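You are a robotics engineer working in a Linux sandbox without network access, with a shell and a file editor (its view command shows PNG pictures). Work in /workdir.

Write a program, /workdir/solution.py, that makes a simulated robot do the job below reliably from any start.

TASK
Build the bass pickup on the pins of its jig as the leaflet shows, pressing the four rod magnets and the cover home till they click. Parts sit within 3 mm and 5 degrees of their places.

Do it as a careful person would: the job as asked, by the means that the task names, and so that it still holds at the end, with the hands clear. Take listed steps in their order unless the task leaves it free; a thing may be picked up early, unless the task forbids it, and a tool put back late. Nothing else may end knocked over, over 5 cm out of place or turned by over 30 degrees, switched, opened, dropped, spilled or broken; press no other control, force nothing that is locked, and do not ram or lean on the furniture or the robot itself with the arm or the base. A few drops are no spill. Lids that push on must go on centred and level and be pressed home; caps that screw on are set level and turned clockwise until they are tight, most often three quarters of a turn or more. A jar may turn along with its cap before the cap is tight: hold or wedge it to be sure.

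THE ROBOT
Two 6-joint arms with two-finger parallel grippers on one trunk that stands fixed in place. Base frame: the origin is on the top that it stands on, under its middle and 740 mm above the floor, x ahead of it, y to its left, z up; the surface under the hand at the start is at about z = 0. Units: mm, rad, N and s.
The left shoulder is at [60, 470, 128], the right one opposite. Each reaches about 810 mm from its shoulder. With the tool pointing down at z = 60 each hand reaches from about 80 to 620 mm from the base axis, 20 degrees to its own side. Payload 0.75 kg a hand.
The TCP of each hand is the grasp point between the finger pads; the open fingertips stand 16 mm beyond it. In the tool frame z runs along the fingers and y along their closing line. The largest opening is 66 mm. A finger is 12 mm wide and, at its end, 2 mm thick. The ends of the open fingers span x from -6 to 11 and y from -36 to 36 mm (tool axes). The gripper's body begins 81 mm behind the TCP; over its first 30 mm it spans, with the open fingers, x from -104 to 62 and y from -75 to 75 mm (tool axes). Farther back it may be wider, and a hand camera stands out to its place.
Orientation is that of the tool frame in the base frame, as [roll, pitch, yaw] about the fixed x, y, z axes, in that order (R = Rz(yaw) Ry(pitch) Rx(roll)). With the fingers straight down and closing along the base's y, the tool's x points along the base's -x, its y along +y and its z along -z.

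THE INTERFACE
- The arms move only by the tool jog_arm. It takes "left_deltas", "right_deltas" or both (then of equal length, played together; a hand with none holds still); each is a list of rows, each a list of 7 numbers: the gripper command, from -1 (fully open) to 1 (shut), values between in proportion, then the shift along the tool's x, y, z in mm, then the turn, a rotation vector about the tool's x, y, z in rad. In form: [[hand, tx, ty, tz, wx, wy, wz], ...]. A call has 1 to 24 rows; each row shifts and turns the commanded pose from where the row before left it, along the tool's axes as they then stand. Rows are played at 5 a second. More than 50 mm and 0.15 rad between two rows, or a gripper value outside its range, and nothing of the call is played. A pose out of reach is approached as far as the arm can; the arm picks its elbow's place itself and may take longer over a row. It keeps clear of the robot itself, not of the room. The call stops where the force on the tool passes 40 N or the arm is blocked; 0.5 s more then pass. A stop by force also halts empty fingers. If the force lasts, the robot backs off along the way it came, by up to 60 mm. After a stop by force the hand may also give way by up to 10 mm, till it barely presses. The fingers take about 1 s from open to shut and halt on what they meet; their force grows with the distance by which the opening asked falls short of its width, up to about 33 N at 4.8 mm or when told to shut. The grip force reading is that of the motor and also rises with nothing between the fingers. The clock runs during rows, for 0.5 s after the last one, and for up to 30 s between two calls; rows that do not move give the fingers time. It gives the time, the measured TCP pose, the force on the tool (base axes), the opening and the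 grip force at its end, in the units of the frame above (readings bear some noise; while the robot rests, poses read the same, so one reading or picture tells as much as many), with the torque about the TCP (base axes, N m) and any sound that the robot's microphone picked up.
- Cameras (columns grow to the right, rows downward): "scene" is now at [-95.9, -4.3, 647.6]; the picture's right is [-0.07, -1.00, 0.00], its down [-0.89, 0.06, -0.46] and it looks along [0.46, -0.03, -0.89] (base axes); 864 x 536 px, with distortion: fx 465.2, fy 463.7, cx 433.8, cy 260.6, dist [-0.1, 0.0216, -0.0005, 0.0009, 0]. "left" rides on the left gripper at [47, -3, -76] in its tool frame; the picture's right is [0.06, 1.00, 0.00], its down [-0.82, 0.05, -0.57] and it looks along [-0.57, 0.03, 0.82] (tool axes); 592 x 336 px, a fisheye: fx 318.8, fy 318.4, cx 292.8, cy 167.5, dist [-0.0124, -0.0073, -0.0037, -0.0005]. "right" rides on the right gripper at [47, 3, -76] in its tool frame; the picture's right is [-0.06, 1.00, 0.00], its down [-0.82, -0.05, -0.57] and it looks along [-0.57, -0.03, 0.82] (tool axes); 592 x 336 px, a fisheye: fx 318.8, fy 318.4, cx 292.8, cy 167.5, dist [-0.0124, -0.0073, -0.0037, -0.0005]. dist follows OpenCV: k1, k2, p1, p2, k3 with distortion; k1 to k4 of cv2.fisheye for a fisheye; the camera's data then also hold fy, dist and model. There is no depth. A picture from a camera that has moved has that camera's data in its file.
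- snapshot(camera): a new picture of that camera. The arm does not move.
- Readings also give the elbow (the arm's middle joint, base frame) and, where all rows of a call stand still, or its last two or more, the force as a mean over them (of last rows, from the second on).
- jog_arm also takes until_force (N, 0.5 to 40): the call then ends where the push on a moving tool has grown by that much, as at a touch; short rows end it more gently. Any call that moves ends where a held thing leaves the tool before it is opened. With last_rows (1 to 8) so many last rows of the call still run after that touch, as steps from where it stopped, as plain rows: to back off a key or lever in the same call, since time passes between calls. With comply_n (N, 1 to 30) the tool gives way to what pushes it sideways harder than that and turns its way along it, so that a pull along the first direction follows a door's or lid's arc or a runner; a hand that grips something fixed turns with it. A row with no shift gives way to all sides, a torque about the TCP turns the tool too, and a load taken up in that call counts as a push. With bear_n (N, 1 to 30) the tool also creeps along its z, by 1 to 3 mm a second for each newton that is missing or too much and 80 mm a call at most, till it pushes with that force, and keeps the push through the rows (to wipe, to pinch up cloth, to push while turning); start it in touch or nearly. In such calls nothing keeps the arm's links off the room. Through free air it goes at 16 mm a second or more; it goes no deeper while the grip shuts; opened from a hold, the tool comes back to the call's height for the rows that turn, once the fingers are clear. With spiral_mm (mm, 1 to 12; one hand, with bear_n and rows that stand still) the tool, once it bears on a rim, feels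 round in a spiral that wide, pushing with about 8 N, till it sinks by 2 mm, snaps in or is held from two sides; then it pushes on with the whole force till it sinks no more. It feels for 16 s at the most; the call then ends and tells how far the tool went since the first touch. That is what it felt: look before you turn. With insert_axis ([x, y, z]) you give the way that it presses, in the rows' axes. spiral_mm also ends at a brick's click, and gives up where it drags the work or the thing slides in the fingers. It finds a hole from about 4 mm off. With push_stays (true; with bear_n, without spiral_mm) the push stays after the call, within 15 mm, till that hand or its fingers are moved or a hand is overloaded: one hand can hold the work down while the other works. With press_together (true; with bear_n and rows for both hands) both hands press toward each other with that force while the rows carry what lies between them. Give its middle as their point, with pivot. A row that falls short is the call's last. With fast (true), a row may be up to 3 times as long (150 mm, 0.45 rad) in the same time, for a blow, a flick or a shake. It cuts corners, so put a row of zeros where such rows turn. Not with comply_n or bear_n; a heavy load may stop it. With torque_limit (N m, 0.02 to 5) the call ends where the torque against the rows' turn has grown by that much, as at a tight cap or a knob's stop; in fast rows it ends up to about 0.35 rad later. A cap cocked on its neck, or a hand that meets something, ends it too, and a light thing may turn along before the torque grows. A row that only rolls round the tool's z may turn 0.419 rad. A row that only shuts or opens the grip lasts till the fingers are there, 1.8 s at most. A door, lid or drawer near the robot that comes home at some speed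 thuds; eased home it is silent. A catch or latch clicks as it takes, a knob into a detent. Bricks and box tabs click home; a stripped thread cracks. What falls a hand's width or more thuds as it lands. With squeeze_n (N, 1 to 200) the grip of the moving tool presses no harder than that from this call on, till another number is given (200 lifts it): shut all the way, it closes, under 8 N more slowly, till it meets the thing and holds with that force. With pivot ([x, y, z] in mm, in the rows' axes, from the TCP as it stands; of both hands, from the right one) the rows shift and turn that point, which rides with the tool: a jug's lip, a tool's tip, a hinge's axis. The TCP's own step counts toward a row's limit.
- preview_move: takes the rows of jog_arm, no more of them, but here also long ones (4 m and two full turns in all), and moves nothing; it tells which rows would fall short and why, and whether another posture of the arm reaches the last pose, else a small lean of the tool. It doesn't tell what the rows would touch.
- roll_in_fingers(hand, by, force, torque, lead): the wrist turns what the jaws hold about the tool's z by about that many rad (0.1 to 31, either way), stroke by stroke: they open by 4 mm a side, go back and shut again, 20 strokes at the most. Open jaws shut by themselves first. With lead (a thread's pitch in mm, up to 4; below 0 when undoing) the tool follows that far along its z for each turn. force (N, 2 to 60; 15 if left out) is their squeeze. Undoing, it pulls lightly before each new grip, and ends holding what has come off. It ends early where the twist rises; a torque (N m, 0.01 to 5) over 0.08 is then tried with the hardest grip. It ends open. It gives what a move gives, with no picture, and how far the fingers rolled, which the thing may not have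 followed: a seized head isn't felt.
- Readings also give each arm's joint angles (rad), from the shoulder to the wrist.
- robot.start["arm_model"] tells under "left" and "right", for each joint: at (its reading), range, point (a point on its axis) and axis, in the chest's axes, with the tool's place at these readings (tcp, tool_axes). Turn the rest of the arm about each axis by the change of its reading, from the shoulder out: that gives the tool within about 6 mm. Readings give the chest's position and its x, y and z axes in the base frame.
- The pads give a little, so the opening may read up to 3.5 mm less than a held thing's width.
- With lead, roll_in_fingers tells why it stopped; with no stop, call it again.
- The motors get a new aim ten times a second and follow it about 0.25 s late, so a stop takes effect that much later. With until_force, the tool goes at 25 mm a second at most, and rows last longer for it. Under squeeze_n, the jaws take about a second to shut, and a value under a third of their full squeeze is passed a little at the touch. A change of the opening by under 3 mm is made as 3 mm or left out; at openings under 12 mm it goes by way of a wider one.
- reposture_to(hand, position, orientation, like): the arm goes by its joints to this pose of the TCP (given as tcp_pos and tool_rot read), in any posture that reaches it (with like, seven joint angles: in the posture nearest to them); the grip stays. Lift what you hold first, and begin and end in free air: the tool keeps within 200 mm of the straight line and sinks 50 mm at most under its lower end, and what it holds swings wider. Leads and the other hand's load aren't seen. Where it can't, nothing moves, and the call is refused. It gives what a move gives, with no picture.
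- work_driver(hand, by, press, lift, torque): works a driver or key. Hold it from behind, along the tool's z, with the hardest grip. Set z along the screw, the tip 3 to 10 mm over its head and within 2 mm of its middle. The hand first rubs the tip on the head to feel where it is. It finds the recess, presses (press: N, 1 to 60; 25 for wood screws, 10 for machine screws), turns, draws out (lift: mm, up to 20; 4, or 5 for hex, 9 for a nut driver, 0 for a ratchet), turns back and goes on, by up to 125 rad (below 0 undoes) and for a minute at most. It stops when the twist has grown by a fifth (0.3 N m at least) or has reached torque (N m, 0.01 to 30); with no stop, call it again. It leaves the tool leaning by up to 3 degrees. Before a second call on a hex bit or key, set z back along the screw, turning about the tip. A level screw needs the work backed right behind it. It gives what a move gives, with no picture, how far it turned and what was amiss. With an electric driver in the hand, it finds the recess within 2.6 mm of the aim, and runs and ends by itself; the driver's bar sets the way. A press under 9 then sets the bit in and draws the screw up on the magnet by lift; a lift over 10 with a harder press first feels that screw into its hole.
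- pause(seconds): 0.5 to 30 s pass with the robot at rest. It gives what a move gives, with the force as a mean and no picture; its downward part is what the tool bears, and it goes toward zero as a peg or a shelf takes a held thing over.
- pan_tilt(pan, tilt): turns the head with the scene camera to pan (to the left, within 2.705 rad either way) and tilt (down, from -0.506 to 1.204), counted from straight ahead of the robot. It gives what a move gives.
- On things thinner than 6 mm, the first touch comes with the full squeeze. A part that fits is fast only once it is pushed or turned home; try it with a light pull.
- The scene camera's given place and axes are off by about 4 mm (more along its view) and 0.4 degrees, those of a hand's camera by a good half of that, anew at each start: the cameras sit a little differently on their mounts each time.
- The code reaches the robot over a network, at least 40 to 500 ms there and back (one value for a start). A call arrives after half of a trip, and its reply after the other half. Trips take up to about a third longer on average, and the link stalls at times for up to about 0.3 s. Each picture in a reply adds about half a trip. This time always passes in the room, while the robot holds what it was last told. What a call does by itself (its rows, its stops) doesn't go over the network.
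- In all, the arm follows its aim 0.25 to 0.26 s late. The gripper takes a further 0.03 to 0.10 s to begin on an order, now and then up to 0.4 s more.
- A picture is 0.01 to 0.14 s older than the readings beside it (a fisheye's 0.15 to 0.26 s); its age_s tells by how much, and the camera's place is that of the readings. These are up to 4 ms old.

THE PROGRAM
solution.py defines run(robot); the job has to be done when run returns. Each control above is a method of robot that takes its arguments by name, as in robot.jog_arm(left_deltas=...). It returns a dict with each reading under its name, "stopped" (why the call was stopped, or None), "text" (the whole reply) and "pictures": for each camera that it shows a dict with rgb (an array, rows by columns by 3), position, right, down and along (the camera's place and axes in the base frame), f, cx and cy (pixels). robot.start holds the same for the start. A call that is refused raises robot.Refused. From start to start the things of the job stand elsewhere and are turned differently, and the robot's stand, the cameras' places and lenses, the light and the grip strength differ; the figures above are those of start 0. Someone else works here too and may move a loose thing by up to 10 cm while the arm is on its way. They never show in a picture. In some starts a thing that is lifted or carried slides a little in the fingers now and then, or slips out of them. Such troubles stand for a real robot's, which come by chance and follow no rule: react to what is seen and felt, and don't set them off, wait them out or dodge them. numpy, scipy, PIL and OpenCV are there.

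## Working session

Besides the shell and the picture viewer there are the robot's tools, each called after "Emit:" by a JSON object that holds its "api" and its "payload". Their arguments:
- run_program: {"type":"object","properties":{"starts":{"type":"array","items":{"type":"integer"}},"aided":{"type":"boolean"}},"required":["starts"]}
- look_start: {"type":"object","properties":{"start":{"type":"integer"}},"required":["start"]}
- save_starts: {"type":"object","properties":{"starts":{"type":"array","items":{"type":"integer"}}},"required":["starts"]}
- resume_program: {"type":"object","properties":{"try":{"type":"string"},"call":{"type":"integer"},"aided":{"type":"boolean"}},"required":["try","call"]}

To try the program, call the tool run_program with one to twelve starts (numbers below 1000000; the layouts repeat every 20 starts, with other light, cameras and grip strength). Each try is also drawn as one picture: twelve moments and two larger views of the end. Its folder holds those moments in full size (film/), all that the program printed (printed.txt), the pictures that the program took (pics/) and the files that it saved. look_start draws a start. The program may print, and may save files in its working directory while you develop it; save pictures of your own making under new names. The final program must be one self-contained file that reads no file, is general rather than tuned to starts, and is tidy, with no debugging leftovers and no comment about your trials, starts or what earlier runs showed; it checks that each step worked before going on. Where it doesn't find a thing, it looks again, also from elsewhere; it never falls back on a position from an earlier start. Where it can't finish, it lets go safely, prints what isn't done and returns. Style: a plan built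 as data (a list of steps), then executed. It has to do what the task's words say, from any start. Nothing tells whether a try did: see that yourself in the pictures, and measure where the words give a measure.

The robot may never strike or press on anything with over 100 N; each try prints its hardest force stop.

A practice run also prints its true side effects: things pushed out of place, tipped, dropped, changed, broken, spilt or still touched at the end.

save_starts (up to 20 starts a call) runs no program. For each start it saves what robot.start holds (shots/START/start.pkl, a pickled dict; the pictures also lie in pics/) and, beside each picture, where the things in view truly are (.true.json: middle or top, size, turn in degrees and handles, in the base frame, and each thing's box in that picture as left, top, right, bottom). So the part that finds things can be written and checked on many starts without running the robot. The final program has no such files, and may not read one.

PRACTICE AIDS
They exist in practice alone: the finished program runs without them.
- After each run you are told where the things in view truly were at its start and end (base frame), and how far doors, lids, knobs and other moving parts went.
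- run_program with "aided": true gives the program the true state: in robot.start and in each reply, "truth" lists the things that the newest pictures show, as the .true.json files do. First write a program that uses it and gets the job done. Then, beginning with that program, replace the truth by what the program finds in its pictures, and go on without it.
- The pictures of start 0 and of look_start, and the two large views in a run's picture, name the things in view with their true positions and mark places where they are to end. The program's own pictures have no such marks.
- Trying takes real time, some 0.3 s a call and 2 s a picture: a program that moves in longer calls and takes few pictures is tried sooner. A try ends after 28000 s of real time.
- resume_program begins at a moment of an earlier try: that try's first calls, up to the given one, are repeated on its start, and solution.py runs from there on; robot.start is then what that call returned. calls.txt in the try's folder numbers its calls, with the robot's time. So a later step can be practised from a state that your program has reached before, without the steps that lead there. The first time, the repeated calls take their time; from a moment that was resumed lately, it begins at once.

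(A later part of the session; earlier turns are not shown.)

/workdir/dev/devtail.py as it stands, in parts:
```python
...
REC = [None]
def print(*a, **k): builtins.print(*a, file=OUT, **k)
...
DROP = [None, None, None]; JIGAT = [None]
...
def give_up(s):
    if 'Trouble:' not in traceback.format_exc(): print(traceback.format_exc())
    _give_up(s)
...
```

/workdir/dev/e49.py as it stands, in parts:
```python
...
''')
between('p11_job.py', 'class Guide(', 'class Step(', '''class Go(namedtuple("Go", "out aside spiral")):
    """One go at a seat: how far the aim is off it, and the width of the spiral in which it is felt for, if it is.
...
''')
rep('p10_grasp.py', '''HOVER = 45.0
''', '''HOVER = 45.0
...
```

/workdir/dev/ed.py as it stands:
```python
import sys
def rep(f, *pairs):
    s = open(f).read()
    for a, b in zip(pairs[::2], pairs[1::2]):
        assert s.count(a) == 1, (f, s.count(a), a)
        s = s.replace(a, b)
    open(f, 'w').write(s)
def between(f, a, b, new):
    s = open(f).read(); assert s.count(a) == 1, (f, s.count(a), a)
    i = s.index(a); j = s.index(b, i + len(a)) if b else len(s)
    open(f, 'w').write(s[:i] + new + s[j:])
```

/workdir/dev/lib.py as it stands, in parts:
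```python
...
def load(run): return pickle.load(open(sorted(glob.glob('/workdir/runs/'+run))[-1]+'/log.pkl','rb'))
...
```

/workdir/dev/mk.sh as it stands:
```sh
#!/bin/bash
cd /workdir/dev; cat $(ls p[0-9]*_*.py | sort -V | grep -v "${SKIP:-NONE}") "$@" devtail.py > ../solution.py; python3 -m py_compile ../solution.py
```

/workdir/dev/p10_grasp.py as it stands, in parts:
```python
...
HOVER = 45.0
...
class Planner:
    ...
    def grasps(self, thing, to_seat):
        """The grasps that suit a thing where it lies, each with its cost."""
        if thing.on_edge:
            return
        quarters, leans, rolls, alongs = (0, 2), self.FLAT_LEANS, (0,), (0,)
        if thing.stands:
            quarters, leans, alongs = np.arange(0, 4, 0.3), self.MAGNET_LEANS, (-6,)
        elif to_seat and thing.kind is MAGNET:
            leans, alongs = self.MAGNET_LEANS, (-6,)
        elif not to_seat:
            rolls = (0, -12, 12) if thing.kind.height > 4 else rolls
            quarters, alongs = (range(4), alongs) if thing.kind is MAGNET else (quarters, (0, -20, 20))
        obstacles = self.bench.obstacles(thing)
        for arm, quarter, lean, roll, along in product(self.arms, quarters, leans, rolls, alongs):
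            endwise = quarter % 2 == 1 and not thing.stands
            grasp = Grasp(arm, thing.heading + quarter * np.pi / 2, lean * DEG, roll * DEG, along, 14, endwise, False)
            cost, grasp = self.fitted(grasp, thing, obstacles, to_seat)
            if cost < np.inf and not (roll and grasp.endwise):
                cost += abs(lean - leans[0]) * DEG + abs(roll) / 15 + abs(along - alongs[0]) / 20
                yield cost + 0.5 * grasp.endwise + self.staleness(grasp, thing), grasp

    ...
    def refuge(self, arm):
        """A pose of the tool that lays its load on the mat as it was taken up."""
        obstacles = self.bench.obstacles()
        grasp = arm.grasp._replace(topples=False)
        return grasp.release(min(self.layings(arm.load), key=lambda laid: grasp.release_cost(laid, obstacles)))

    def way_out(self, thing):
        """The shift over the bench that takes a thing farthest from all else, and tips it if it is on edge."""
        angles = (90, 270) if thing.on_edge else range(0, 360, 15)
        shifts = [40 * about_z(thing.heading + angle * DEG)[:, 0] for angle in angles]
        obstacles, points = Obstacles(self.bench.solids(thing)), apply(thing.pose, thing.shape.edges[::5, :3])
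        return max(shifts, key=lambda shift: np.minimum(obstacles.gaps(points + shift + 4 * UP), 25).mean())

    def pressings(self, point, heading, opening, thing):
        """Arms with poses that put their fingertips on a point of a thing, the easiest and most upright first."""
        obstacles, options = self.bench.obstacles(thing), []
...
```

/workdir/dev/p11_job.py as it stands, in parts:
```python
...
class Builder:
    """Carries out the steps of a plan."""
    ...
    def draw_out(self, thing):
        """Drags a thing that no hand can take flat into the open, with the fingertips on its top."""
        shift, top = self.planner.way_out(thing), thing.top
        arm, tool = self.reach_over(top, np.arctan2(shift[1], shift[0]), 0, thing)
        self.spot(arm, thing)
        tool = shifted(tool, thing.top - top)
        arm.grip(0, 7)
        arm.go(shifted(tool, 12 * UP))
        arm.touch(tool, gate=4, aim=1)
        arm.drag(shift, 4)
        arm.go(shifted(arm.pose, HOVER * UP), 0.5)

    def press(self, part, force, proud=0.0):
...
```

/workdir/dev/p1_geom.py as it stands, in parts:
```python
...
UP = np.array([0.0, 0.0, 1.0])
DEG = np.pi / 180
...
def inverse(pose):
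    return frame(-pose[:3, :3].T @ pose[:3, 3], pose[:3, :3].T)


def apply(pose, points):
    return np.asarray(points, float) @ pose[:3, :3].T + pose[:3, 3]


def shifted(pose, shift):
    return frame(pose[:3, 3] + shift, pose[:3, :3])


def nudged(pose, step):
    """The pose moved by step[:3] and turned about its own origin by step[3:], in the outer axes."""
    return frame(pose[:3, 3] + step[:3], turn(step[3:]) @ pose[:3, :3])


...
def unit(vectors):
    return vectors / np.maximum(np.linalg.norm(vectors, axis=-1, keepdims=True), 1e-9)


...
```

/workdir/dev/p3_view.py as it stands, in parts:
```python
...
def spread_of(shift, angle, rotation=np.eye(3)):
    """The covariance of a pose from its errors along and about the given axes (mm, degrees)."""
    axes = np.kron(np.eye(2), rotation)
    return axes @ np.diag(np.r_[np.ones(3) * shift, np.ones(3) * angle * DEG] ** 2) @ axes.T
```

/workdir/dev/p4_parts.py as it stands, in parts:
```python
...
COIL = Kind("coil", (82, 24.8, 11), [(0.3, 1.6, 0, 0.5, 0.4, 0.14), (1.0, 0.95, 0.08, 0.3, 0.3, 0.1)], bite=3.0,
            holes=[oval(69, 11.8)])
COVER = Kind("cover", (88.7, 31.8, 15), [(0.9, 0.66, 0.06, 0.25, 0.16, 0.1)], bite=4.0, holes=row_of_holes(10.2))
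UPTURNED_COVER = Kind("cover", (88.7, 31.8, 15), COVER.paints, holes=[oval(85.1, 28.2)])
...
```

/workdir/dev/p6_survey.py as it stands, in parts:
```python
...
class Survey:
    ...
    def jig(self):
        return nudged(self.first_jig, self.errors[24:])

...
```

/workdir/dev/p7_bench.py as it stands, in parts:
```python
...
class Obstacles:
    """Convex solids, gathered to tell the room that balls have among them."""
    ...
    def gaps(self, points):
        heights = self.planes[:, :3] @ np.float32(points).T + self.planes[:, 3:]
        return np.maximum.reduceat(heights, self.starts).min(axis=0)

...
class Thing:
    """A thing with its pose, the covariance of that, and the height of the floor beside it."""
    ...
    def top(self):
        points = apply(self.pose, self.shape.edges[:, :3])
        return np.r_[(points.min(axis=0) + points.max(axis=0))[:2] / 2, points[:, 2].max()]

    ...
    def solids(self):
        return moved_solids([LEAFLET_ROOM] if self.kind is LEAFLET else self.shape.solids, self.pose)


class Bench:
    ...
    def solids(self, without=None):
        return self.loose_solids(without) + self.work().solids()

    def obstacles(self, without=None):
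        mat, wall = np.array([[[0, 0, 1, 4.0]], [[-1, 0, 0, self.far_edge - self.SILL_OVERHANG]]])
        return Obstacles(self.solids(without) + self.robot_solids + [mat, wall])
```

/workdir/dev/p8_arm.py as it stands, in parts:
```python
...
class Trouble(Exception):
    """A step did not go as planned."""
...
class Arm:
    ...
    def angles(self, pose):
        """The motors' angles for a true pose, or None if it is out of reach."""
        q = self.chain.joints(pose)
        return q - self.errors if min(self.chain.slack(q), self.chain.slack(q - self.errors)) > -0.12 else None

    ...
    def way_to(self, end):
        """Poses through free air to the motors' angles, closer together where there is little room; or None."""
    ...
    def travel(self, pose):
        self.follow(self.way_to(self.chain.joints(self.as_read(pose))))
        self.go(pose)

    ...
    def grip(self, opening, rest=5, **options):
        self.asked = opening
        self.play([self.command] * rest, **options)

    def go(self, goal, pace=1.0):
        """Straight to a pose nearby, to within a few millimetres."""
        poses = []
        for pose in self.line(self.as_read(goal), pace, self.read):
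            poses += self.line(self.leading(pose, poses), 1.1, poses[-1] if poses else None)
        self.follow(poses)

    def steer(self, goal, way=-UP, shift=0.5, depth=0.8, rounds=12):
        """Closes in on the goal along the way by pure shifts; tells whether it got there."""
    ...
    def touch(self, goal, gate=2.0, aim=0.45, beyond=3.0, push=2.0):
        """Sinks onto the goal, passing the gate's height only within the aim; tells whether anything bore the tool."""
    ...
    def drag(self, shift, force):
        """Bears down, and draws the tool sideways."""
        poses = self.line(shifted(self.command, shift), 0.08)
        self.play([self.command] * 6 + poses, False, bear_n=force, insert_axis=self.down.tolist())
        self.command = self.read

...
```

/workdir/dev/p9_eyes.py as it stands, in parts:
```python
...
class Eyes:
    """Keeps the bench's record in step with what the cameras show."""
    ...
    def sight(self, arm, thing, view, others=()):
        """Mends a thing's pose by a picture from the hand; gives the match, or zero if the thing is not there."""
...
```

```bash
cd /workdir/dev; cat > x9.py <<'EOF'

import os as _os
_S = int(_os.getcwd().split('start')[-1].strip('/') or 0) if 'start' in _os.getcwd() else 0
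if _S // 1000 == 9:
    _FAKE = [_S < 9100]; _DONE = []
    _su = Eyes.sight_upturned
    def su(s, arm, cover, view):
        rivals = [Thing(kind, cover.pose, spread_of(1, 1)) for kind in (COVER, UPTURNED_COVER)]
        m = [s.sight(arm, r, view, s.bench.solids(cover)) for r in rivals]
        print('UPT? #%d' % REC[0].n, np.round(m, 2).tolist(), 'fake' if _FAKE[0] else '')
        return True if _FAKE[0] else _su(s, arm, cover, view)
    Eyes.sight_upturned = su
    _ld = Builder.lay_down
    def ld(s, arm, tool):
        t = arm.grasp.topples
        _ld(s, arm, tool)
        if t: _FAKE[0] = False; DROP[1] = REC[0].n; DROP[2] = COVER; print('TOPPLED')
    Builder.lay_down = ld
    def seat9(s, step, arm, goal):
        if _S >= 9100 and not _DONE:
            _DONE.append(1)
            tool = s.planner.refuge(arm); part = tool @ arm.load.pose
            for roll in (75, -75, 60, -60, 50, -50):
                p = nudged(part, np.r_[0, 0, 80, part[:3, 0] * roll * DEG]) @ inverse(arm.load.pose)
                if arm.angles(p) is not None and arm.way_to(arm.angles(p)): break
            arm.travel(p); DROP[2] = arm.load.kind; arm.load = None; arm.grip(66, 8); DROP[1] = REC[0].n; JIGAT[0] = p[:3, 3]
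            raise Trouble('FORCED DROP roll %d' % roll)
        raise RuntimeError('END OF TEST')
    Builder.seat = seat9
    _co = Builder.carry_out
    def co(s, steps):
        k = COVER if _S < 9100 or _S % 2 else COIL
        return _co(s, sorted(steps, key=lambda st: st.kind is not k))
    Builder.carry_out = co
EOF
./mk.sh x9.py; grep -n "LANDED" devtail.py | cut -c1-200; python3 - <<'EOF'
import json,glob
f=sorted(glob.glob('/workdir/runs/043_start155/*'))
print(f[:20])
EOF
```

```text
33:                DROP[1] = None; print('LANDED #%d' % s.n, *['%s %s t%s y%s' % (t['name'][:5], t['centre'], t.get('tilt'), t.get('yaw')) for t in r['truth'] if t['name'].split()[-1] in DROP[2].name 
['/workdir/runs/043_start155/calls.txt', '/workdir/runs/043_start155/film', '/workdir/runs/043_start155/film.png', '/workdir/runs/043_start155/log.pkl', '/workdir/runs/043_start155/o', '/workdir/runs/043_start155/out.txt', '/workdir/runs/043_start155/pics', '/workdir/runs/043_start155/printed.txt', '/workdir/runs/043_start155/solution.py']
```

Emit:
{"api": "run_program", "payload": {"starts": [9000,9003,9006,9100,9101,9105], "aided": true}}

```text
start 9000: the program ran to its end; ended at 315 s after 177 calls; force stops 0; side effects: none; picture: runs/044_start9000/film.png
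truly, at the start (base frame, mm): long bobbin plate middle [326.0, 187.0, 17.0], turned -94.0 degrees; copper coil middle [407.0, 69.0, 6.0], turned -7.0 degrees; short bobbin plate middle [406.0, 181.0, 17.0], turned -94.0 degrees; rod magnet middle [297.0, 49.0, 5.0], turned 12.0 degrees; rod magnet middle [460.0, -171.0, 5.0], turned -114.0 degrees; rod magnet middle [459.0, -259.0, 5.0], turned -48.0 degrees; rod magnet middle [516.0, -124.0, 5.0], turned -24.0 degrees; oval pickup cover middle [184.0, 5.0, 8.0], turned -115.0 degrees; ribbed parts board middle [366.0, 184.0, 8.0], turned -94.0 degrees; magnet rack middle [430.0, -279.0, 7.0], turned -51.0 degrees; leaflet middle [657.0, -37.0, 133.0], turned -95.0 degrees
truly, at the end (base frame, mm): long bobbin plate middle [326.0, 187.0, 17.0], turned -94.0 degrees; copper coil middle [407.0, 69.0, 6.0], turned -7.0 degrees; short bobbin plate middle [406.0, 181.0, 17.0], turned -94.0 degrees; rod magnet middle [297.0, 49.0, 5.0], turned 12.0 degrees; rod magnet middle [460.0, -171.0, 5.0], turned -114.0 degrees; rod magnet middle [459.0, -259.0, 5.0], turned -48.0 degrees; rod magnet middle [516.0, -124.0, 5.0], turned -24.0 degrees; oval pickup cover middle [205.0, 32.0, 8.0], turned -179.0 degrees; magnet rack middle [430.0, -279.0, 7.0], turned -51.0 degrees; ribbed parts board middle [366.0, 184.0, 8.0], turned -94.0 degrees; short tone bar middle [250.0, 810.0, 7.0], turned 0.0 degrees

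start 9003: the program ran to its end; ended at 309 s after 184 calls; force stops 0; side effects: none; picture: runs/044_start9003/film.png
truly, at the start (base frame, mm): long bobbin plate middle [195.0, 182.0, 17.0], turned -59.0 degrees; copper coil middle [320.0, -325.0, 6.0], turned 59.0 degrees; short bobbin plate middle [263.0, 223.0, 17.0], turned -59.0 degrees; rod magnet middle [183.0, 49.0, 5.0], turned 47.0 degrees; rod magnet middle [327.0, -178.0, 5.0], turned 63.0 degrees; rod magnet middle [215.0, -422.0, 5.0], turned 156.0 degrees; rod magnet middle [47.0, -221.0, 5.0], turned -6.0 degrees; oval pickup cover middle [131.0, -163.0, 8.0], turned -10.0 degrees; leaflet middle [492.0, 14.0, 133.0], turned -95.0 degrees; magnet rack middle [200.0, -290.0, 7.0], turned -90.0 degrees; ribbed parts board middle [229.0, 203.0, 8.0], turned -59.0 degrees
truly, at the end (base frame, mm): long bobbin plate middle [195.0, 182.0, 17.0], turned -59.0 degrees; copper coil middle [320.0, -325.0, 6.0], turned 59.0 degrees; short bobbin plate middle [263.0, 223.0, 17.0], turned -59.0 degrees; rod magnet middle [183.0, 49.0, 5.0], turned 47.0 degrees; rod magnet middle [327.0, -178.0, 5.0], turned 63.0 degrees; rod magnet middle [215.0, -422.0, 5.0], turned 156.0 degrees; rod magnet middle [47.0, -221.0, 5.0], turned -6.0 degrees; oval pickup cover middle [442.0, -302.0, 8.0], turned 0.0 degrees; magnet rack middle [200.0, -290.0, 7.0], turned -90.0 degrees; ribbed parts board middle [229.0, 203.0, 8.0], turned -59.0 degrees

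start 9006: the program ran to its end; ended at 348 s after 188 calls; force stops 0; side effects: none; picture: runs/044_start9006/film.png
truly, at the start (base frame, mm): long bobbin plate middle [120.0, 211.0, 17.0], turned -109.0 degrees; copper coil middle [284.0, -224.0, 6.0], turned 166.0 degrees; short bobbin plate middle [196.0, 185.0, 17.0], turned -109.0 degrees; rod magnet middle [136.0, -109.0, 5.0], turned 83.0 degrees; rod magnet middle [311.0, -301.0, 5.0], turned 77.0 degrees; rod magnet middle [310.0, -395.0, 5.0], turned -12.0 degrees; rod magnet middle [205.0, -343.0, 5.0], turned -128.0 degrees; oval pickup cover middle [312.0, -130.0, 8.0], turned 123.0 degrees; leaflet middle [463.0, 50.0, 133.0], turned -90.0 degrees; ribbed parts board middle [158.0, 198.0, 8.0], turned -109.0 degrees; magnet rack middle [150.0, -240.0, 7.0], turned -90.0 degrees
truly, at the end (base frame, mm): long bobbin plate middle [120.0, 211.0, 17.0], turned -109.0 degrees; copper coil middle [284.0, -224.0, 6.0], turned 166.0 degrees; short bobbin plate middle [196.0, 185.0, 17.0], turned -109.0 degrees; rod magnet middle [136.0, -109.0, 5.0], turned 83.0 degrees; rod magnet middle [311.0, -301.0, 5.0], turned 77.0 degrees; rod magnet middle [310.0, -395.0, 5.0], turned -12.0 degrees; rod magnet middle [205.0, -343.0, 5.0], turned -128.0 degrees; oval pickup cover middle [409.0, -299.0, 8.0], turned 90.0 degrees; magnet rack middle [150.0, -240.0, 7.0], turned -90.0 degrees; ribbed parts board middle [158.0, 198.0, 8.0], turned -109.0 degrees

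start 9100: the program ran to its end; ended at 1470 s after 736 calls; force stops 0; side effects: none; picture: runs/044_start9100/film.png
truly, at the start (base frame, mm): long bobbin plate middle [326.0, 187.0, 17.0], turned -94.0 degrees; copper coil middle [407.0, 69.0, 6.0], turned -7.0 degrees; short bobbin plate middle [406.0, 181.0, 17.0], turned -94.0 degrees; rod magnet middle [297.0, 49.0, 5.0], turned 12.0 degrees; rod magnet middle [460.0, -171.0, 5.0], turned -114.0 degrees; rod magnet middle [459.0, -259.0, 5.0], turned -48.0 degrees; rod magnet middle [516.0, -124.0, 5.0], turned -24.0 degrees; oval pickup cover middle [184.0, 5.0, 8.0], turned -115.0 degrees; ribbed parts board middle [366.0, 184.0, 8.0], turned -94.0 degrees; magnet rack middle [430.0, -279.0, 7.0], turned -51.0 degrees; leaflet middle [657.0, -37.0, 133.0], turned -95.0 degrees
truly, at the end (base frame, mm): long bobbin plate middle [326.0, 187.0, 17.0], turned -94.0 degrees; copper coil middle [102.0, 316.0, 13.0], turned -141.0 degrees; short bobbin plate middle [406.0, 181.0, 17.0], turned -94.0 degrees; rod magnet middle [297.0, 49.0, 5.0], turned 12.0 degrees; rod magnet middle [460.0, -171.0, 5.0], turned -114.0 degrees; rod magnet middle [459.0, -259.0, 5.0], turned -48.0 degrees; rod magnet middle [516.0, -124.0, 5.0], turned -24.0 degrees; oval pickup cover middle [184.0, 5.0, 8.0], turned -115.0 degrees; magnet rack middle [430.0, -279.0, 7.0], turned -51.0 degrees; ribbed parts board middle [366.0, 184.0, 8.0], turned -94.0 degrees; short tone bar middle [250.0, 810.0, 7.0], turned 0.0 degrees

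start 9101: the program ran to its end; ended at 334 s after 193 calls; force stops 0; side effects: none; picture: runs/044_start9101/film.png
truly, at the start (base frame, mm): long bobbin plate middle [273.0, 143.0, 17.0], turned -57.0 degrees; copper coil middle [546.0, -268.0, 6.0], turned -32.0 degrees; short bobbin plate middle [340.0, 187.0, 17.0], turned -57.0 degrees; rod magnet middle [357.0, 25.0, 5.0], turned -97.0 degrees; rod magnet middle [283.0, -261.0, 5.0], turned 67.0 degrees; rod magnet middle [206.0, 17.0, 5.0], turned 113.0 degrees; rod magnet middle [399.0, -90.0, 5.0], turned 164.0 degrees; oval pickup cover middle [98.0, -78.0, 8.0], turned 55.0 degrees; ribbed parts board middle [307.0, 165.0, 8.0], turned -57.0 degrees; leaflet middle [539.0, 32.0, 133.0], turned -86.0 degrees; magnet rack middle [200.0, -290.0, 7.0], turned -90.0 degrees
truly, at the end (base frame, mm): long bobbin plate middle [273.0, 143.0, 17.0], turned -57.0 degrees; copper coil middle [546.0, -269.0, 6.0], turned -31.0 degrees; short bobbin plate middle [340.0, 187.0, 17.0], turned -57.0 degrees; rod magnet middle [357.0, 25.0, 5.0], turned -97.0 degrees; rod magnet middle [283.0, -261.0, 5.0], turned 67.0 degrees; rod magnet middle [206.0, 17.0, 5.0], turned 113.0 degrees; rod magnet middle [399.0, -90.0, 5.0], turned 164.0 degrees; oval pickup cover middle [416.0, 272.0, 8.0], turned -180.0 degrees; magnet rack middle [200.0, -290.0, 7.0], turned -90.0 degrees; ribbed parts board middle [307.0, 165.0, 8.0], turned -57.0 degrees

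start 9105: the program ran to its end; ended at 665 s after 369 calls; force stops 0; side effects: none; picture: runs/044_start9105/film.png
truly, at the start (base frame, mm): long bobbin plate middle [149.0, 248.0, 17.0], turned -109.0 degrees; copper coil middle [246.0, -130.0, 6.0], turned -86.0 degrees; short bobbin plate middle [224.0, 221.0, 17.0], turned -109.0 degrees; rod magnet middle [120.0, 44.0, 5.0], turned -122.0 degrees; rod magnet middle [291.0, -31.0, 5.0], turned -177.0 degrees; rod magnet middle [454.0, -241.0, 5.0], turned 112.0 degrees; rod magnet middle [155.0, -79.0, 5.0], turned 73.0 degrees; oval pickup cover middle [345.0, -268.0, 8.0], turned 86.0 degrees; ribbed parts board middle [186.0, 234.0, 8.0], turned -109.0 degrees; leaflet middle [462.0, 128.0, 133.0], turned -77.0 degrees; magnet rack middle [150.0, -190.0, 7.0], turned -90.0 degrees
truly, at the end (base frame, mm): long bobbin plate middle [149.0, 248.0, 17.0], turned -109.0 degrees; copper coil middle [246.0, -130.0, 6.0], turned -86.0 degrees; short bobbin plate middle [224.0, 221.0, 17.0], turned -109.0 degrees; rod magnet middle [120.0, 44.0, 5.0], turned -122.0 degrees; rod magnet middle [291.0, -31.0, 5.0], turned -177.0 degrees; rod magnet middle [454.0, -241.0, 5.0], turned 112.0 degrees; rod magnet middle [155.0, -79.0, 5.0], turned 73.0 degrees; oval pickup cover middle [382.0, -177.0, 8.0], turned -150.0 degrees; ribbed parts board middle [186.0, 234.0, 8.0], turned -109.0 degrees; magnet rack middle [150.0, -190.0, 7.0], turned -90.0 degrees; leaflet middle [462.0, 128.0, 133.0], turned -77.0 degrees
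```

```bash
cd /workdir/runs; for d in 044_start9000 044_start9003 044_start9006 044_start9101 044_start9105; do echo == $d; grep -v "^  [stg] \|^cal" $d/out.txt | cut -c1-200; done; echo; grep -v "^  [stg] \|^cal" 044_start9100/out.txt | cut -c1-200 | head -50
```

```text
== 044_start9000
#46 SEAT cover left h65 l20 r0.0 a0 g14 e0 t0 cost 0.9 at [180.   2.  -0.]
cover pressed on: the cover is not where it was
#58 SEAT cover right h52 l0 r0.0 a0 g14 e0 t0 cost 0.4 at [236.  32.  -0.]
UPT? #61 [0.98, 0.54] fake
cover pressed on: the cover is the other way up
#71 STAGE cover left h52 l35 r0.0 a24 g14 e0 t1 cost 0.8 at [235.  33.   1.]
UPT? #73 [0.95, 0.45] fake
TOPPLED
LANDED #99 jig [365. -73.   0.]
#102 SEAT cover right h28 l0 r0.0 a0 g14 e0 t0 cost 0.6 at [201.  25.   0.]
UPT? #104 [0.6, 0.9] 
cover pressed on: the cover is the other way up
#114 STAGE cover left h28 l35 r0.0 a24 g14 e0 t1 cost 0.8 at [201.  27.   1.]
UPT? #116 [0.61, 0.92] 
TOPPLED
LANDED #142 jig [365. -73.   0.]
#146 SEAT cover left h210 l-20 r0.0 a0 g14 e0 t0 cost 1.2 at [200.  30.   0.]
UPT? #148 [0.97, 0.53] 
stopped: END OF TEST; not done: long plate onto the pins, magnet 1 pressed into the long plate, magnet 2 pressed into the long plate, magnet 3 pressed into the long plate, magnet 4 pressed into the lo
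Traceback (most recent call last):
  File "solution.py", line 1976, in run
    builder.carry_out(steps)
    ~~~~~~~~~~~~~~~~~^^^^^^^
  File "solution.py", line 2136, in carry_out
    return _carry_out(s, steps)
  File "solution.py", line 2013, in co
    return _co(s, sorted(steps, key=lambda st: st.kind is not k))
  File "solution.py", line 1951, in carry_out
    done = self.attempt(steps)
  File "solution.py", line 1921, in attempt
    self.seat(step, grasp.arm, move.goal)
    ~~~~~~~~~^^^^^^^^^^^^^^^^^^^^^^^^^^^^
  File "solution.py", line 2130, in seat
    return _seat(s, step, arm, goal)
  File "solution.py", line 2079, in g
    r = f(*a, **k)
  File "solution.py", line 2008, in seat9
    raise RuntimeError('END OF TEST')
RuntimeError: END OF TEST

== 044_start9003
#46 SEAT cover right h351 l10 r0.0 a0 g14 e0 t0 cost 0.6 at [ 129. -164.    0.]
UPT? #48 [0.95, 0.54] fake
cover pressed on: the cover is the other way up
#58 STAGE cover right h351 l42 r0.0 a24 g14 e0 t1 cost 1.5 at [ 129. -163.   -0.]
UPT? #60 [0.95, 0.51] fake
TOPPLED
LANDED #83 jig [268. -69.  -0.]
#97 SEAT cover right h119 l-10 r0.0 a-4 g14 e0 t0 cost 0.7 at [ 413. -272.   -0.]
UPT? #99 [0.68, 0.96] 
cover pressed on: the cover is the other way up
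#116 STAGE cover right h301 l42 r0.0 a24 g14 e0 t1 cost 1.0 at [ 413. -271.    2.]
UPT? #118 [0.69, 0.93] 
TOPPLED
LANDED #144 jig [268. -69.  -0.]
#147 SEAT cover right h300 l20 r0.0 a0 g14 e0 t0 cost 1.8 at [ 410. -270.    0.]
UPT? #149 [0.95, 0.56] 
stopped: END OF TEST; not done: long plate onto the pins, magnet 1 pressed into the long plate, magnet 2 pressed into the long plate, magnet 3 pressed into the long plate, magnet 4 pressed into the lo
Traceback (most recent call last):
  File "solution.py", line 1976, in run
    builder.carry_out(steps)
    ~~~~~~~~~~~~~~~~~^^^^^^^
  File "solution.py", line 2136, in carry_out
    return _carry_out(s, steps)
  File "solution.py", line 2013, in co
    return _co(s, sorted(steps, key=lambda st: st.kind is not k))
  File "solution.py", line 1951, in carry_out
    done = self.attempt(steps)
  File "solution.py", line 1921, in attempt
    self.seat(step, grasp.arm, move.goal)
    ~~~~~~~~~^^^^^^^^^^^^^^^^^^^^^^^^^^^^
  File "solution.py", line 2130, in seat
    return _seat(s, step, arm, goal)
  File "solution.py", line 2079, in g
    r = f(*a, **k)
  File "solution.py", line 2008, in seat9
    raise RuntimeError('END OF TEST')
RuntimeError: END OF TEST

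== 044_start9006
#53 SEAT cover right h123 l0 r0.0 a0 g14 e0 t0 cost 0.3 at [ 314. -132.    0.]
UPT? #55 [0.97, 0.55] fake
cover pressed on: the cover is the other way up
#66 STAGE cover right h123 l35 r0.0 a24 g14 e0 t1 cost 5.3 at [ 312. -131.   -0.]
UPT? #68 [0.95, 0.46] fake
TOPPLED
LANDED #96 jig [220. -22.  -0.]
#99 SEAT cover right h114 l0 r0.0 a0 g14 e0 t0 cost 0.3 at [ 404. -271.   -0.]
UPT? #101 [0.66, 0.98] 
cover pressed on: the cover is the other way up
#111 STAGE cover right h115 l-50 r0.0 a-24 g14 e0 t1 cost 0.7 at [ 415. -275.   -1.]
UPT? #113 [0.7, 0.94] 
TOPPLED
LANDED #144 jig [220. -22.  -0.]
#147 SEAT cover right h122 l-20 r0.0 a0 g14 e0 t0 cost 0.8 at [ 408. -234.    0.]
UPT? #149 [0.97, 0.61] 
stopped: END OF TEST; not done: long plate onto the pins, magnet 1 pressed into the long plate, magnet 2 pressed into the long plate, magnet 3 pressed into the long plate, magnet 4 pressed into the lo
Traceback (most recent call last):
  File "solution.py", line 1976, in run
    builder.carry_out(steps)
    ~~~~~~~~~~~~~~~~~^^^^^^^
  File "solution.py", line 2136, in carry_out
    return _carry_out(s, steps)
  File "solution.py", line 2013, in co
    return _co(s, sorted(steps, key=lambda st: st.kind is not k))
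  File "solution.py", line 1951, in carry_out
    done = self.attempt(steps)
  File "solution.py", line 1921, in attempt
    self.seat(step, grasp.arm, move.goal)
    ~~~~~~~~~^^^^^^^^^^^^^^^^^^^^^^^^^^^^
  File "solution.py", line 2130, in seat
    return _seat(s, step, arm, goal)
  File "solution.py", line 2079, in g
    r = f(*a, **k)
  File "solution.py", line 2008, in seat9
    raise RuntimeError('END OF TEST')
RuntimeError: END OF TEST

== 044_start9101
#48 STAGE cover left h235 l-50 r0.0 a0 g14 e0 t0 cost 3.1 at [ 97. -80.  -0.]
UPT? #51 [0.94, 0.54] 
#87 SEAT cover left h30 l10 r0.0 a0 g14 e0 t0 cost 0.5 at [383. 297.   0.]
UPT? #89 [0.95, 0.53] 
cover pressed on: FORCED DROP roll 75
LANDED #108 oval  [422.0, 290.0, 8.0] t180 y17.0 jig [384. 281.  85.]
#111 SEAT cover left h16 l10 r0.0 a0 g14 e0 t0 cost 0.5 at [408. 279.  -0.]
UPT? #113 [0.68, 0.95] 
cover pressed on: the cover is the other way up
#123 STAGE cover left h17 l-50 r0.0 a-24 g14 e0 t1 cost 0.8 at [419. 288.   0.]
UPT? #125 [0.71, 0.95] 
TOPPLED
LANDED #156 jig [267. -72.  -0.]
#159 SEAT cover left h30 l10 r0.0 a0 g14 e0 t0 cost 0.6 at [200. 300.   0.]
UPT? #161 [0.94, 0.58] 
stopped: END OF TEST; not done: long plate onto the pins, magnet 1 pressed into the long plate, magnet 2 pressed into the long plate, magnet 3 pressed into the long plate, magnet 4 pressed into the lo
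Traceback (most recent call last):
  File "solution.py", line 1976, in run
    builder.carry_out(steps)
    ~~~~~~~~~~~~~~~~~^^^^^^^
  File "solution.py", line 2136, in carry_out
    return _carry_out(s, steps)
  File "solution.py", line 2013, in co
    return _co(s, sorted(steps, key=lambda st: st.kind is not k))
  File "solution.py", line 1951, in carry_out
    done = self.attempt(steps)
  File "solution.py", line 1921, in attempt
    self.seat(step, grasp.arm, move.goal)
    ~~~~~~~~~^^^^^^^^^^^^^^^^^^^^^^^^^^^^
  File "solution.py", line 2130, in seat
    return _seat(s, step, arm, goal)
  File "solution.py", line 2079, in g
    r = f(*a, **k)
  File "solution.py", line 2008, in seat9
    raise RuntimeError('END OF TEST')
RuntimeError: END OF TEST

== 044_start9105
#49 SEAT cover right h86 l0 r0.0 a0 g14 e0 t0 cost 0.5 at [ 347. -273.    0.]
UPT? #51 [0.98, 0.54] 
cover pressed on: FORCED DROP roll 75
LANDED #71 oval  [345.0, -193.0, 8.0] t180 y35.0 jig [ 393. -195.   85.]
NO MOVE for [array([ 325., -186.,   16.])]
DRAW #71 [ 325. -186.   16.] [ 24. -32.   0.]
#125 SEAT cover right h36 l0 r0.0 a0 g14 e0 t0 cost 0.5 at [ 347. -197.    0.]
UPT? #127 [0.65, 0.97] 
cover pressed on: the cover is the other way up
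#166 STAGE cover right h36 l10 r0.0 a0 g14 e0 t0 cost 1.2 at [ 347. -197.    0.]
UPT? #168 [0.67, 0.98] 
#203 STAGE cover right h30 l35 r0.0 a24 g14 e0 t1 cost 0.7 at [ 362. -286.   16.]
UPT? #205 [0.57, 0.57] 
cover pressed on: the cover is the other way up
#248 SEAT cover right h29 l0 r0.0 a0 g14 e0 t0 cost 0.5 at [ 378. -300.    0.]
UPT? #250 [0.64, 0.91] 
cover pressed on: the cover is the other way up
#298 STAGE cover right h28 l35 r0.0 a24 g14 e0 t1 cost 1.5 at [ 379. -301.    0.]
UPT? #301 [0.64, 0.96] 
TOPPLED
LANDED #332 jig [220.  28.  -0.]
#335 SEAT cover right h121 l0 r0.0 a0 g14 e0 t0 cost 0.5 at [ 351. -296.    0.]
UPT? #337 [0.98, 0.54] 
stopped: END OF TEST; not done: long plate onto the pins, magnet 1 pressed into the long plate, magnet 2 pressed into the long plate, magnet 3 pressed into the long plate, magnet 4 pressed into the lo
Traceback (most recent call last):
  File "solution.py", line 1976, in run
    builder.carry_out(steps)
    ~~~~~~~~~~~~~~~~~^^^^^^^
  File "solution.py", line 2136, in carry_out
    return _carry_out(s, steps)
  File "solution.py", line 2013, in co
    return _co(s, sorted(steps, key=lambda st: st.kind is not k))
  File "solution.py", line 1951, in carry_out
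    done = self.attempt(steps)
  File "solution.py", line 1921, in attempt
    self.seat(step, grasp.arm, move.goal)
    ~~~~~~~~~^^^^^^^^^^^^^^^^^^^^^^^^^^^^
  File "solution.py", line 2130, in seat
    return _seat(s, step, arm, goal)
  File "solution.py", line 2079, in g
    r = f(*a, **k)
  File "solution.py", line 2008, in seat9
    raise RuntimeError('END OF TEST')
RuntimeError: END OF TEST


#46 SEAT coil left h353 l-20 r0.0 a0 g14 e0 t0 cost 0.9 at [403.  65.   0.]
coil round the magnets: FORCED DROP roll -75
LANDED #74 coppe [193.0, 211.0, 13.0] t90 y-141.0 jig [199. 231.  85.]
NO MOVE for [array([182., 206.,  12.])]
DRAW #74 [182. 206.  12.] [-25.  31.   0.]
NO MOVE for [array([157., 234.,  12.])]
DRAW #93 [157. 234.  12.] [-25.  31.   0.]
NO MOVE for [array([135., 262.,  12.])]
DRAW #115 [135. 262.  12.] [-25.  31.   0.]
NO MOVE for [array([113., 288.,  12.])]
DRAW #139 [113. 288.  12.] [-26.  31.   0.]
    #158  {'ut of reach, approached as far as the arm can': "row 20 (row 20: the arm would meet the robot's body; short by 2.0 mm and 0.0 rad)"}
    #159  {'ut of reach, approached as far as the arm can': "row 3 (row 3: the arm would meet the robot's body; short by 12.0 mm and 0.0 rad)"}
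coil round the magnets: the left arm did not arrive: left hand out of reach, approached as far as the arm can
NO MOVE for [array([ 92., 311.,  12.])]
DRAW #166 [ 92. 311.  12.] [-25.  31.   0.]
    #185  {'ut of reach, approached as far as the arm can': "row 20 (row 20: the arm would meet the robot's body; short by 2.0 mm and 0.0 rad)"}
coil round the magnets: no coil is to be seen
coil round the magnets: no coil is to be seen
coil round the magnets: no coil is to be seen
coil round the magnets: no coil is to be seen
coil round the magnets: no coil is to be seen
coil round the magnets: no coil is to be seen
coil round the magnets: no coil is to be seen
coil round the magnets: no coil is to be seen
coil round the magnets: no coil is to be seen
coil round the magnets: no coil is to be seen
coil round the magnets: no coil is to be seen
coil round the magnets: no coil is to be seen
coil round the magnets: no coil is to be seen
coil round the magnets: no coil is to be seen
stopped: gave up after 20 attempts (no coil is to be seen); not done: long plate onto the pins, magnet 1 pressed into the long plate, magnet 2 pressed into the long plate, magnet 3 pressed into the lo
```

```bash
cd /workdir/dev; cat > e51.py <<'EOF'
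from ed import *
rep('p11_job.py', '''        """Drags a thing that no hand can take flat into the open, with the fingertips on its top."""
''', '''        """Drags a thing that no hand can take into the open by its top, or pushes it over if it is on edge."""
''', '''        arm.go(shifted(tool, 12 * UP))
        arm.touch(tool, gate=4, aim=1)
        arm.drag(shift, 4)
        arm.go(shifted(arm.pose, HOVER * UP), 0.5)
''', '''        if thing.on_edge:
            behind = shifted(tool, -shift / 2 - 6 * UP)
            arm.go(shifted(behind, 18 * UP))
            arm.steer(behind, shift=2, rounds=5)
            arm.go(shifted(behind, shift), 0.15)
        else:
            arm.go(shifted(tool, 12 * UP))
            arm.touch(tool, gate=4, aim=1)
            arm.drag(shift, 4)
        arm.go(shifted(arm.pose, HOVER * UP), 0.5)
''')
rep('p10_grasp.py', '''        """The shift over the bench that takes a thing farthest from all else, and tips it if it is on edge."""
''', '''        """The shift over the bench that takes a thing farthest from all else; across it if it is on edge."""
''', '''        obstacles, points = Obstacles(self.bench.solids(thing)), apply(thing.pose, thing.shape.edges[::5, :3])
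        return max(shifts, key=lambda shift: np.minimum(obstacles.gaps(points + shift + 4 * UP), 25).mean())
''', '''        obstacles, points = Obstacles(self.bench.solids(thing)), apply(thing.pose, thing.shape.edges[::5, :3])
        inward = unit(self.bench.survey.jig[:3, 3] - thing.place)
        return max(shifts, key=lambda shift: np.minimum(obstacles.gaps(points + shift + 4 * UP), 25).mean()
                   + 0.01 * shift @ inward)
''')
rep('x9.py', "raise RuntimeError('END OF TEST')", "raise Stop('END OF TEST')", "    _FAKE =", "    class Stop(Exception): pass\n    _FAKE =")
rep('devtail.py', "if 'Trouble:' not in traceback.format_exc():", "if 'Trouble:' not in traceback.format_exc() and 'Stop:' not in traceback.format_exc():")
EOF
PYTHONPATH=. python3 e51.py; ./mk.sh x9.py
```

```text
(no output)
```

Emit:
{"api": "run_program", "payload": {"starts": [9100,9102,9104,9108,9112,9107], "aided": true}}

```text
start 9100: the program ran to its end; ended at 168 s after 102 calls; force stops 0; side effects: none; picture: runs/045_start9100/film.png
truly, at the start (base frame, mm): long bobbin plate middle [326.0, 187.0, 17.0], turned -94.0 degrees; copper coil middle [407.0, 69.0, 6.0], turned -7.0 degrees; short bobbin plate middle [406.0, 181.0, 17.0], turned -94.0 degrees; rod magnet middle [297.0, 49.0, 5.0], turned 12.0 degrees; rod magnet middle [460.0, -171.0, 5.0], turned -114.0 degrees; rod magnet middle [459.0, -259.0, 5.0], turned -48.0 degrees; rod magnet middle [516.0, -124.0, 5.0], turned -24.0 degrees; oval pickup cover middle [184.0, 5.0, 8.0], turned -115.0 degrees; ribbed parts board middle [366.0, 184.0, 8.0], turned -94.0 degrees; magnet rack middle [430.0, -279.0, 7.0], turned -51.0 degrees; leaflet middle [657.0, -37.0, 133.0], turned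 -95.0 degrees
truly, at the end (base frame, mm): long bobbin plate middle [327.0, 187.0, 17.0], turned -94.0 degrees; copper coil middle [202.0, 243.0, 6.0], turned 121.0 degrees; short bobbin plate middle [407.0, 181.0, 17.0], turned -94.0 degrees; rod magnet middle [297.0, 49.0, 5.0], turned 12.0 degrees; rod magnet middle [460.0, -171.0, 5.0], turned -114.0 degrees; rod magnet middle [459.0, -259.0, 5.0], turned -48.0 degrees; rod magnet middle [516.0, -124.0, 5.0], turned -24.0 degrees; oval pickup cover middle [184.0, 5.0, 8.0], turned -115.0 degrees; magnet rack middle [430.0, -279.0, 7.0], turned -51.0 degrees; ribbed parts board middle [368.0, 184.0, 8.0], turned -93.0 degrees; short tone bar middle [250.0, 810.0, 7.0], turned 0.0 degrees

start 9102: the program ran to its end; ended at 173 s after 111 calls; force stops 0; side effects: none; picture: runs/045_start9102/film.png
truly, at the start (base frame, mm): long bobbin plate middle [306.0, 349.0, 17.0], turned -116.0 degrees; copper coil middle [464.0, 74.0, 6.0], turned -161.0 degrees; short bobbin plate middle [378.0, 314.0, 17.0], turned -116.0 degrees; rod magnet middle [173.0, 76.0, 5.0], turned 43.0 degrees; rod magnet middle [197.0, -41.0, 5.0], turned 16.0 degrees; rod magnet middle [209.0, 74.0, 5.0], turned -26.0 degrees; rod magnet middle [283.0, 64.0, 5.0], turned 39.0 degrees; oval pickup cover middle [406.0, -77.0, 8.0], turned 40.0 degrees; magnet rack middle [300.0, -140.0, 7.0], turned -90.0 degrees; ribbed parts board middle [342.0, 332.0, 8.0], turned -116.0 degrees; leaflet middle [644.0, 51.0, 133.0], turned -86.0 degrees
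truly, at the end (base frame, mm): long bobbin plate middle [306.0, 349.0, 17.0], turned -116.0 degrees; copper coil middle [253.0, 151.0, 6.0], turned -59.0 degrees; short bobbin plate middle [378.0, 314.0, 17.0], turned -116.0 degrees; rod magnet middle [173.0, 76.0, 5.0], turned 43.0 degrees; rod magnet middle [197.0, -41.0, 5.0], turned 16.0 degrees; rod magnet middle [209.0, 74.0, 5.0], turned -26.0 degrees; rod magnet middle [283.0, 64.0, 5.0], turned 39.0 degrees; oval pickup cover middle [406.0, -77.0, 8.0], turned 40.0 degrees; ribbed parts board middle [342.0, 332.0, 8.0], turned -116.0 degrees; magnet rack middle [300.0, -140.0, 7.0], turned -90.0 degrees

start 9104: the program ran to its end; ended at 169 s after 106 calls; force stops 0; side effects: none; picture: runs/045_start9104/film.png
truly, at the start (base frame, mm): long bobbin plate middle [286.0, 248.0, 17.0], turned -62.0 degrees; copper coil middle [343.0, -136.0, 6.0], turned 15.0 degrees; short bobbin plate middle [357.0, 285.0, 17.0], turned -62.0 degrees; rod magnet middle [274.0, -308.0, 5.0], turned 43.0 degrees; rod magnet middle [164.0, -46.0, 5.0], turned 147.0 degrees; rod magnet middle [451.0, 99.0, 5.0], turned 33.0 degrees; rod magnet middle [440.0, -72.0, 5.0], turned -55.0 degrees; oval pickup cover middle [406.0, 71.0, 8.0], turned -90.0 degrees; magnet rack middle [250.0, -190.0, 7.0], turned -90.0 degrees; ribbed parts board middle [322.0, 266.0, 8.0], turned -62.0 degrees; leaflet middle [593.0, 9.0, 133.0], turned -86.0 degrees
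truly, at the end (base frame, mm): long bobbin plate middle [286.0, 248.0, 17.0], turned -62.0 degrees; copper coil middle [415.0, -180.0, 6.0], turned -91.0 degrees; short bobbin plate middle [357.0, 285.0, 17.0], turned -62.0 degrees; rod magnet middle [274.0, -308.0, 5.0], turned 43.0 degrees; rod magnet middle [164.0, -46.0, 5.0], turned 147.0 degrees; rod magnet middle [451.0, 99.0, 5.0], turned 33.0 degrees; rod magnet middle [440.0, -72.0, 5.0], turned -55.0 degrees; oval pickup cover middle [406.0, 71.0, 8.0], turned -90.0 degrees; ribbed parts board middle [322.0, 266.0, 8.0], turned -62.0 degrees; magnet rack middle [250.0, -190.0, 7.0], turned -90.0 degrees

start 9108: the program ran to its end; ended at 204 s after 119 calls; force stops 0; side effects: none; picture: runs/045_start9108/film.png
truly, at the start (base frame, mm): long bobbin plate middle [157.0, 194.0, 17.0], turned -93.0 degrees; copper coil middle [397.0, -377.0, 6.0], turned -30.0 degrees; short bobbin plate middle [237.0, 189.0, 17.0], turned -93.0 degrees; rod magnet middle [183.0, -226.0, 5.0], turned -86.0 degrees; rod magnet middle [186.0, 69.0, 5.0], turned 148.0 degrees; rod magnet middle [61.0, -303.0, 5.0], turned -145.0 degrees; rod magnet middle [195.0, -327.0, 5.0], turned -127.0 degrees; oval pickup cover middle [330.0, -190.0, 8.0], turned -98.0 degrees; magnet rack middle [250.0, -240.0, 7.0], turned -90.0 degrees; ribbed parts board middle [197.0, 191.0, 8.0], turned -93.0 degrees; leaflet middle [587.0, 49.0, 133.0], turned -82.0 degrees
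truly, at the end (base frame, mm): long bobbin plate middle [157.0, 194.0, 17.0], turned -93.0 degrees; copper coil middle [440.0, -237.0, 6.0], turned 90.0 degrees; short bobbin plate middle [237.0, 189.0, 17.0], turned -93.0 degrees; rod magnet middle [183.0, -226.0, 5.0], turned -86.0 degrees; rod magnet middle [186.0, 69.0, 5.0], turned 148.0 degrees; rod magnet middle [61.0, -303.0, 5.0], turned -145.0 degrees; rod magnet middle [195.0, -327.0, 5.0], turned -127.0 degrees; oval pickup cover middle [330.0, -190.0, 8.0], turned -98.0 degrees; magnet rack middle [250.0, -240.0, 7.0], turned -90.0 degrees; ribbed parts board middle [197.0, 191.0, 8.0], turned -93.0 degrees

start 9112: the program ran to its end; ended at 187 s after 113 calls; force stops 0; side effects: none; picture: runs/045_start9112/film.png
truly, at the start (base frame, mm): long bobbin plate middle [131.0, 275.0, 17.0], turned -75.0 degrees; copper coil middle [140.0, 20.0, 6.0], turned 6.0 degrees; short bobbin plate middle [208.0, 296.0, 17.0], turned -75.0 degrees; rod magnet middle [263.0, -108.0, 5.0], turned 130.0 degrees; rod magnet middle [158.0, -281.0, 5.0], turned -72.0 degrees; rod magnet middle [60.0, -151.0, 5.0], turned -172.0 degrees; rod magnet middle [277.0, -163.0, 5.0], turned -21.0 degrees; oval pickup cover middle [332.0, -78.0, 8.0], turned 51.0 degrees; leaflet middle [515.0, -15.0, 133.0], turned -83.0 degrees; magnet rack middle [239.0, -224.0, 7.0], turned -96.0 degrees; ribbed parts board middle [170.0, 285.0, 8.0], turned -75.0 degrees
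truly, at the end (base frame, mm): long bobbin plate middle [131.0, 275.0, 17.0], turned -75.0 degrees; copper coil middle [323.0, 178.0, 6.0], turned -59.0 degrees; short bobbin plate middle [208.0, 296.0, 17.0], turned -75.0 degrees; rod magnet middle [263.0, -108.0, 5.0], turned 130.0 degrees; rod magnet middle [158.0, -281.0, 5.0], turned -72.0 degrees; rod magnet middle [60.0, -151.0, 5.0], turned -172.0 degrees; rod magnet middle [277.0, -163.0, 5.0], turned -21.0 degrees; oval pickup cover middle [332.0, -78.0, 8.0], turned 51.0 degrees; ribbed parts board middle [170.0, 285.0, 8.0], turned -75.0 degrees; magnet rack middle [239.0, -224.0, 7.0], turned -96.0 degrees

start 9107: the program ran to its end; ended at 169 s after 84 calls; force stops 0; side effects: none; picture: runs/045_start9107/film.png
truly, at the start (base frame, mm): long bobbin plate middle [249.0, 256.0, 17.0], turned -112.0 degrees; copper coil middle [103.0, 12.0, 6.0], turned 9.0 degrees; short bobbin plate middle [323.0, 226.0, 17.0], turned -112.0 degrees; rod magnet middle [357.0, -100.0, 5.0], turned -18.0 degrees; rod magnet middle [447.0, -261.0, 5.0], turned -115.0 degrees; rod magnet middle [293.0, -132.0, 5.0], turned -65.0 degrees; rod magnet middle [179.0, 41.0, 5.0], turned 173.0 degrees; oval pickup cover middle [310.0, -217.0, 8.0], turned -98.0 degrees; ribbed parts board middle [286.0, 241.0, 8.0], turned -112.0 degrees; leaflet middle [536.0, 55.0, 133.0], turned -90.0 degrees; magnet rack middle [200.0, -190.0, 7.0], turned -90.0 degrees
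truly, at the end (base frame, mm): long bobbin plate middle [249.0, 256.0, 17.0], turned -112.0 degrees; copper coil middle [103.0, 12.0, 6.0], turned 9.0 degrees; short bobbin plate middle [323.0, 226.0, 17.0], turned -112.0 degrees; rod magnet middle [357.0, -100.0, 5.0], turned -18.0 degrees; rod magnet middle [447.0, -261.0, 5.0], turned -115.0 degrees; rod magnet middle [293.0, -132.0, 5.0], turned -65.0 degrees; rod magnet middle [179.0, 41.0, 5.0], turned 173.0 degrees; oval pickup cover middle [357.0, -280.0, 8.0], turned -141.0 degrees; ribbed parts board middle [286.0, 241.0, 8.0], turned -112.0 degrees; magnet rack middle [200.0, -190.0, 7.0], turned -90.0 degrees
```

```bash
cd /workdir/runs; for d in 045_*; do echo == $d; grep -v "^  [stg] \|^cal" $d/out.txt | cut -c1-110; done
```

```text
== 045_start9100
#47 SEAT coil left h353 l-20 r0.0 a0 g14 e0 t0 cost 0.9 at [404.  65.  -0.]
coil round the magnets: FORCED DROP roll -75
LANDED #68 coppe [256.0, 149.0, 6.0] t0 y137.0 jig [198. 200.  85.]
#71 SEAT coil left h317 l20 r0.0 a0 g14 e0 t0 cost 0.7 at [253. 144.   0.]
stopped: END OF TEST; not done: long plate onto the pins, magnet 1 pressed into the long plate, magnet 2 press
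== 045_start9102
#52 SEAT coil left h198 l0 r0.0 a0 g14 e0 t0 cost 0.4 at [470.  72.   0.]
coil round the magnets: FORCED DROP roll 75
LANDED #73 coppe [226.0, 182.0, 6.0] t180 y-47.0 jig [278. 156.  85.]
#76 SEAT coil left h314 l0 r0.0 a0 g14 e0 t0 cost 0.3 at [232. 178.   0.]
stopped: END OF TEST; not done: long plate onto the pins, magnet 1 pressed into the long plate, magnet 2 press
== 045_start9104
#48 SEAT coil right h15 l0 r0.0 a0 g14 e0 t0 cost 0.3 at [ 338. -135.   -0.]
coil round the magnets: FORCED DROP roll 75
LANDED #69 coppe [417.0, -170.0, 6.0] t0 y-91.0 jig [ 393. -183.   86.]
#72 SEAT coil right h269 l0 r0.0 a0 g14 e0 t0 cost 0.3 at [ 411. -169.    0.]
stopped: END OF TEST; not done: long plate onto the pins, magnet 1 pressed into the long plate, magnet 2 press
== 045_start9107
#51 SEAT cover right h82 l0 r0.0 a0 g14 e0 t0 cost 0.3 at [ 304. -222.    0.]
UPT? #53 [0.98, 0.56] 
cover pressed on: FORCED DROP roll 75
LANDED #72 oval  [357.0, -280.0, 8.0] t180 y-141.0 jig [ 362. -194.   86.]
NO MOVE for [array([ 327., -271.,   16.])]
DRAW #72 [ 327. -271.   16.] [-25.  32.   0.]
stopped: <lambda>() got an unexpected keyword argument 'shift'; not done: long plate onto the pins, magnet 1 p
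Traceback (most recent call last):
  File "solution.py", line 1984, in run
    builder.carry_out(steps)
    ~~~~~~~~~~~~~~~~~^^^^^^^
  File "solution.py", line 2145, in carry_out
    return _carry_out(s, steps)
  File "solution.py", line 2022, in co
    return _co(s, sorted(steps, key=lambda st: st.kind is not k))
  File "solution.py", line 1959, in carry_out
    done = self.attempt(steps)
  File "solution.py", line 1919, in attempt
    self.draw_out(things[0])
    ~~~~~~~~~~~~~^^^^^^^^^^^
  File "solution.py", line 2088, in g
    r = f(*a, **k)
  File "solution.py", line 1865, in draw_out
    arm.steer(behind, shift=2, rounds=5)
    ~~~~~~~~~^^^^^^^^^^^^^^^^^^^^^^^^^^^
  File "solution.py", line 2089, in g
    t = after(r, b, REC[0].n - n0, *a, **k) if after else None
        ~~~~~^^^^^^^^^^^^^^^^^^^^^^^^^^^^^^
TypeError: <lambda>() got an unexpected keyword argument 'shift'

== 045_start9108
#51 SEAT coil right h330 l0 r0.0 a0 g14 e0 t0 cost 0.3 at [ 398. -377.    0.]
coil round the magnets: FORCED DROP roll -75
LANDED #76 coppe [372.0, -237.0, 6.0] t180 y-72.0 jig [ 421. -244.   85.]
#79 SEAT coil right h108 l0 r0.0 a0 g14 e0 t0 cost 0.3 at [ 374. -238.    0.]
stopped: END OF TEST; not done: long plate onto the pins, magnet 1 pressed into the long plate, magnet 2 press
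== 045_start9112
#48 SEAT coil left h6 l20 r0.0 a0 g14 e0 t0 cost 0.9 at [137.  23.  -0.]
coil round the magnets: FORCED DROP roll 75
LANDED #72 coppe [325.0, 247.0, 6.0] t180 y-41.0 jig [307. 257.  85.]
#75 SEAT coil left h318 l0 r0.0 a0 g14 e0 t0 cost 0.3 at [323. 247.   0.]
stopped: END OF TEST; not done: long plate onto the pins, magnet 1 pressed into the long plate, magnet 2 press
```

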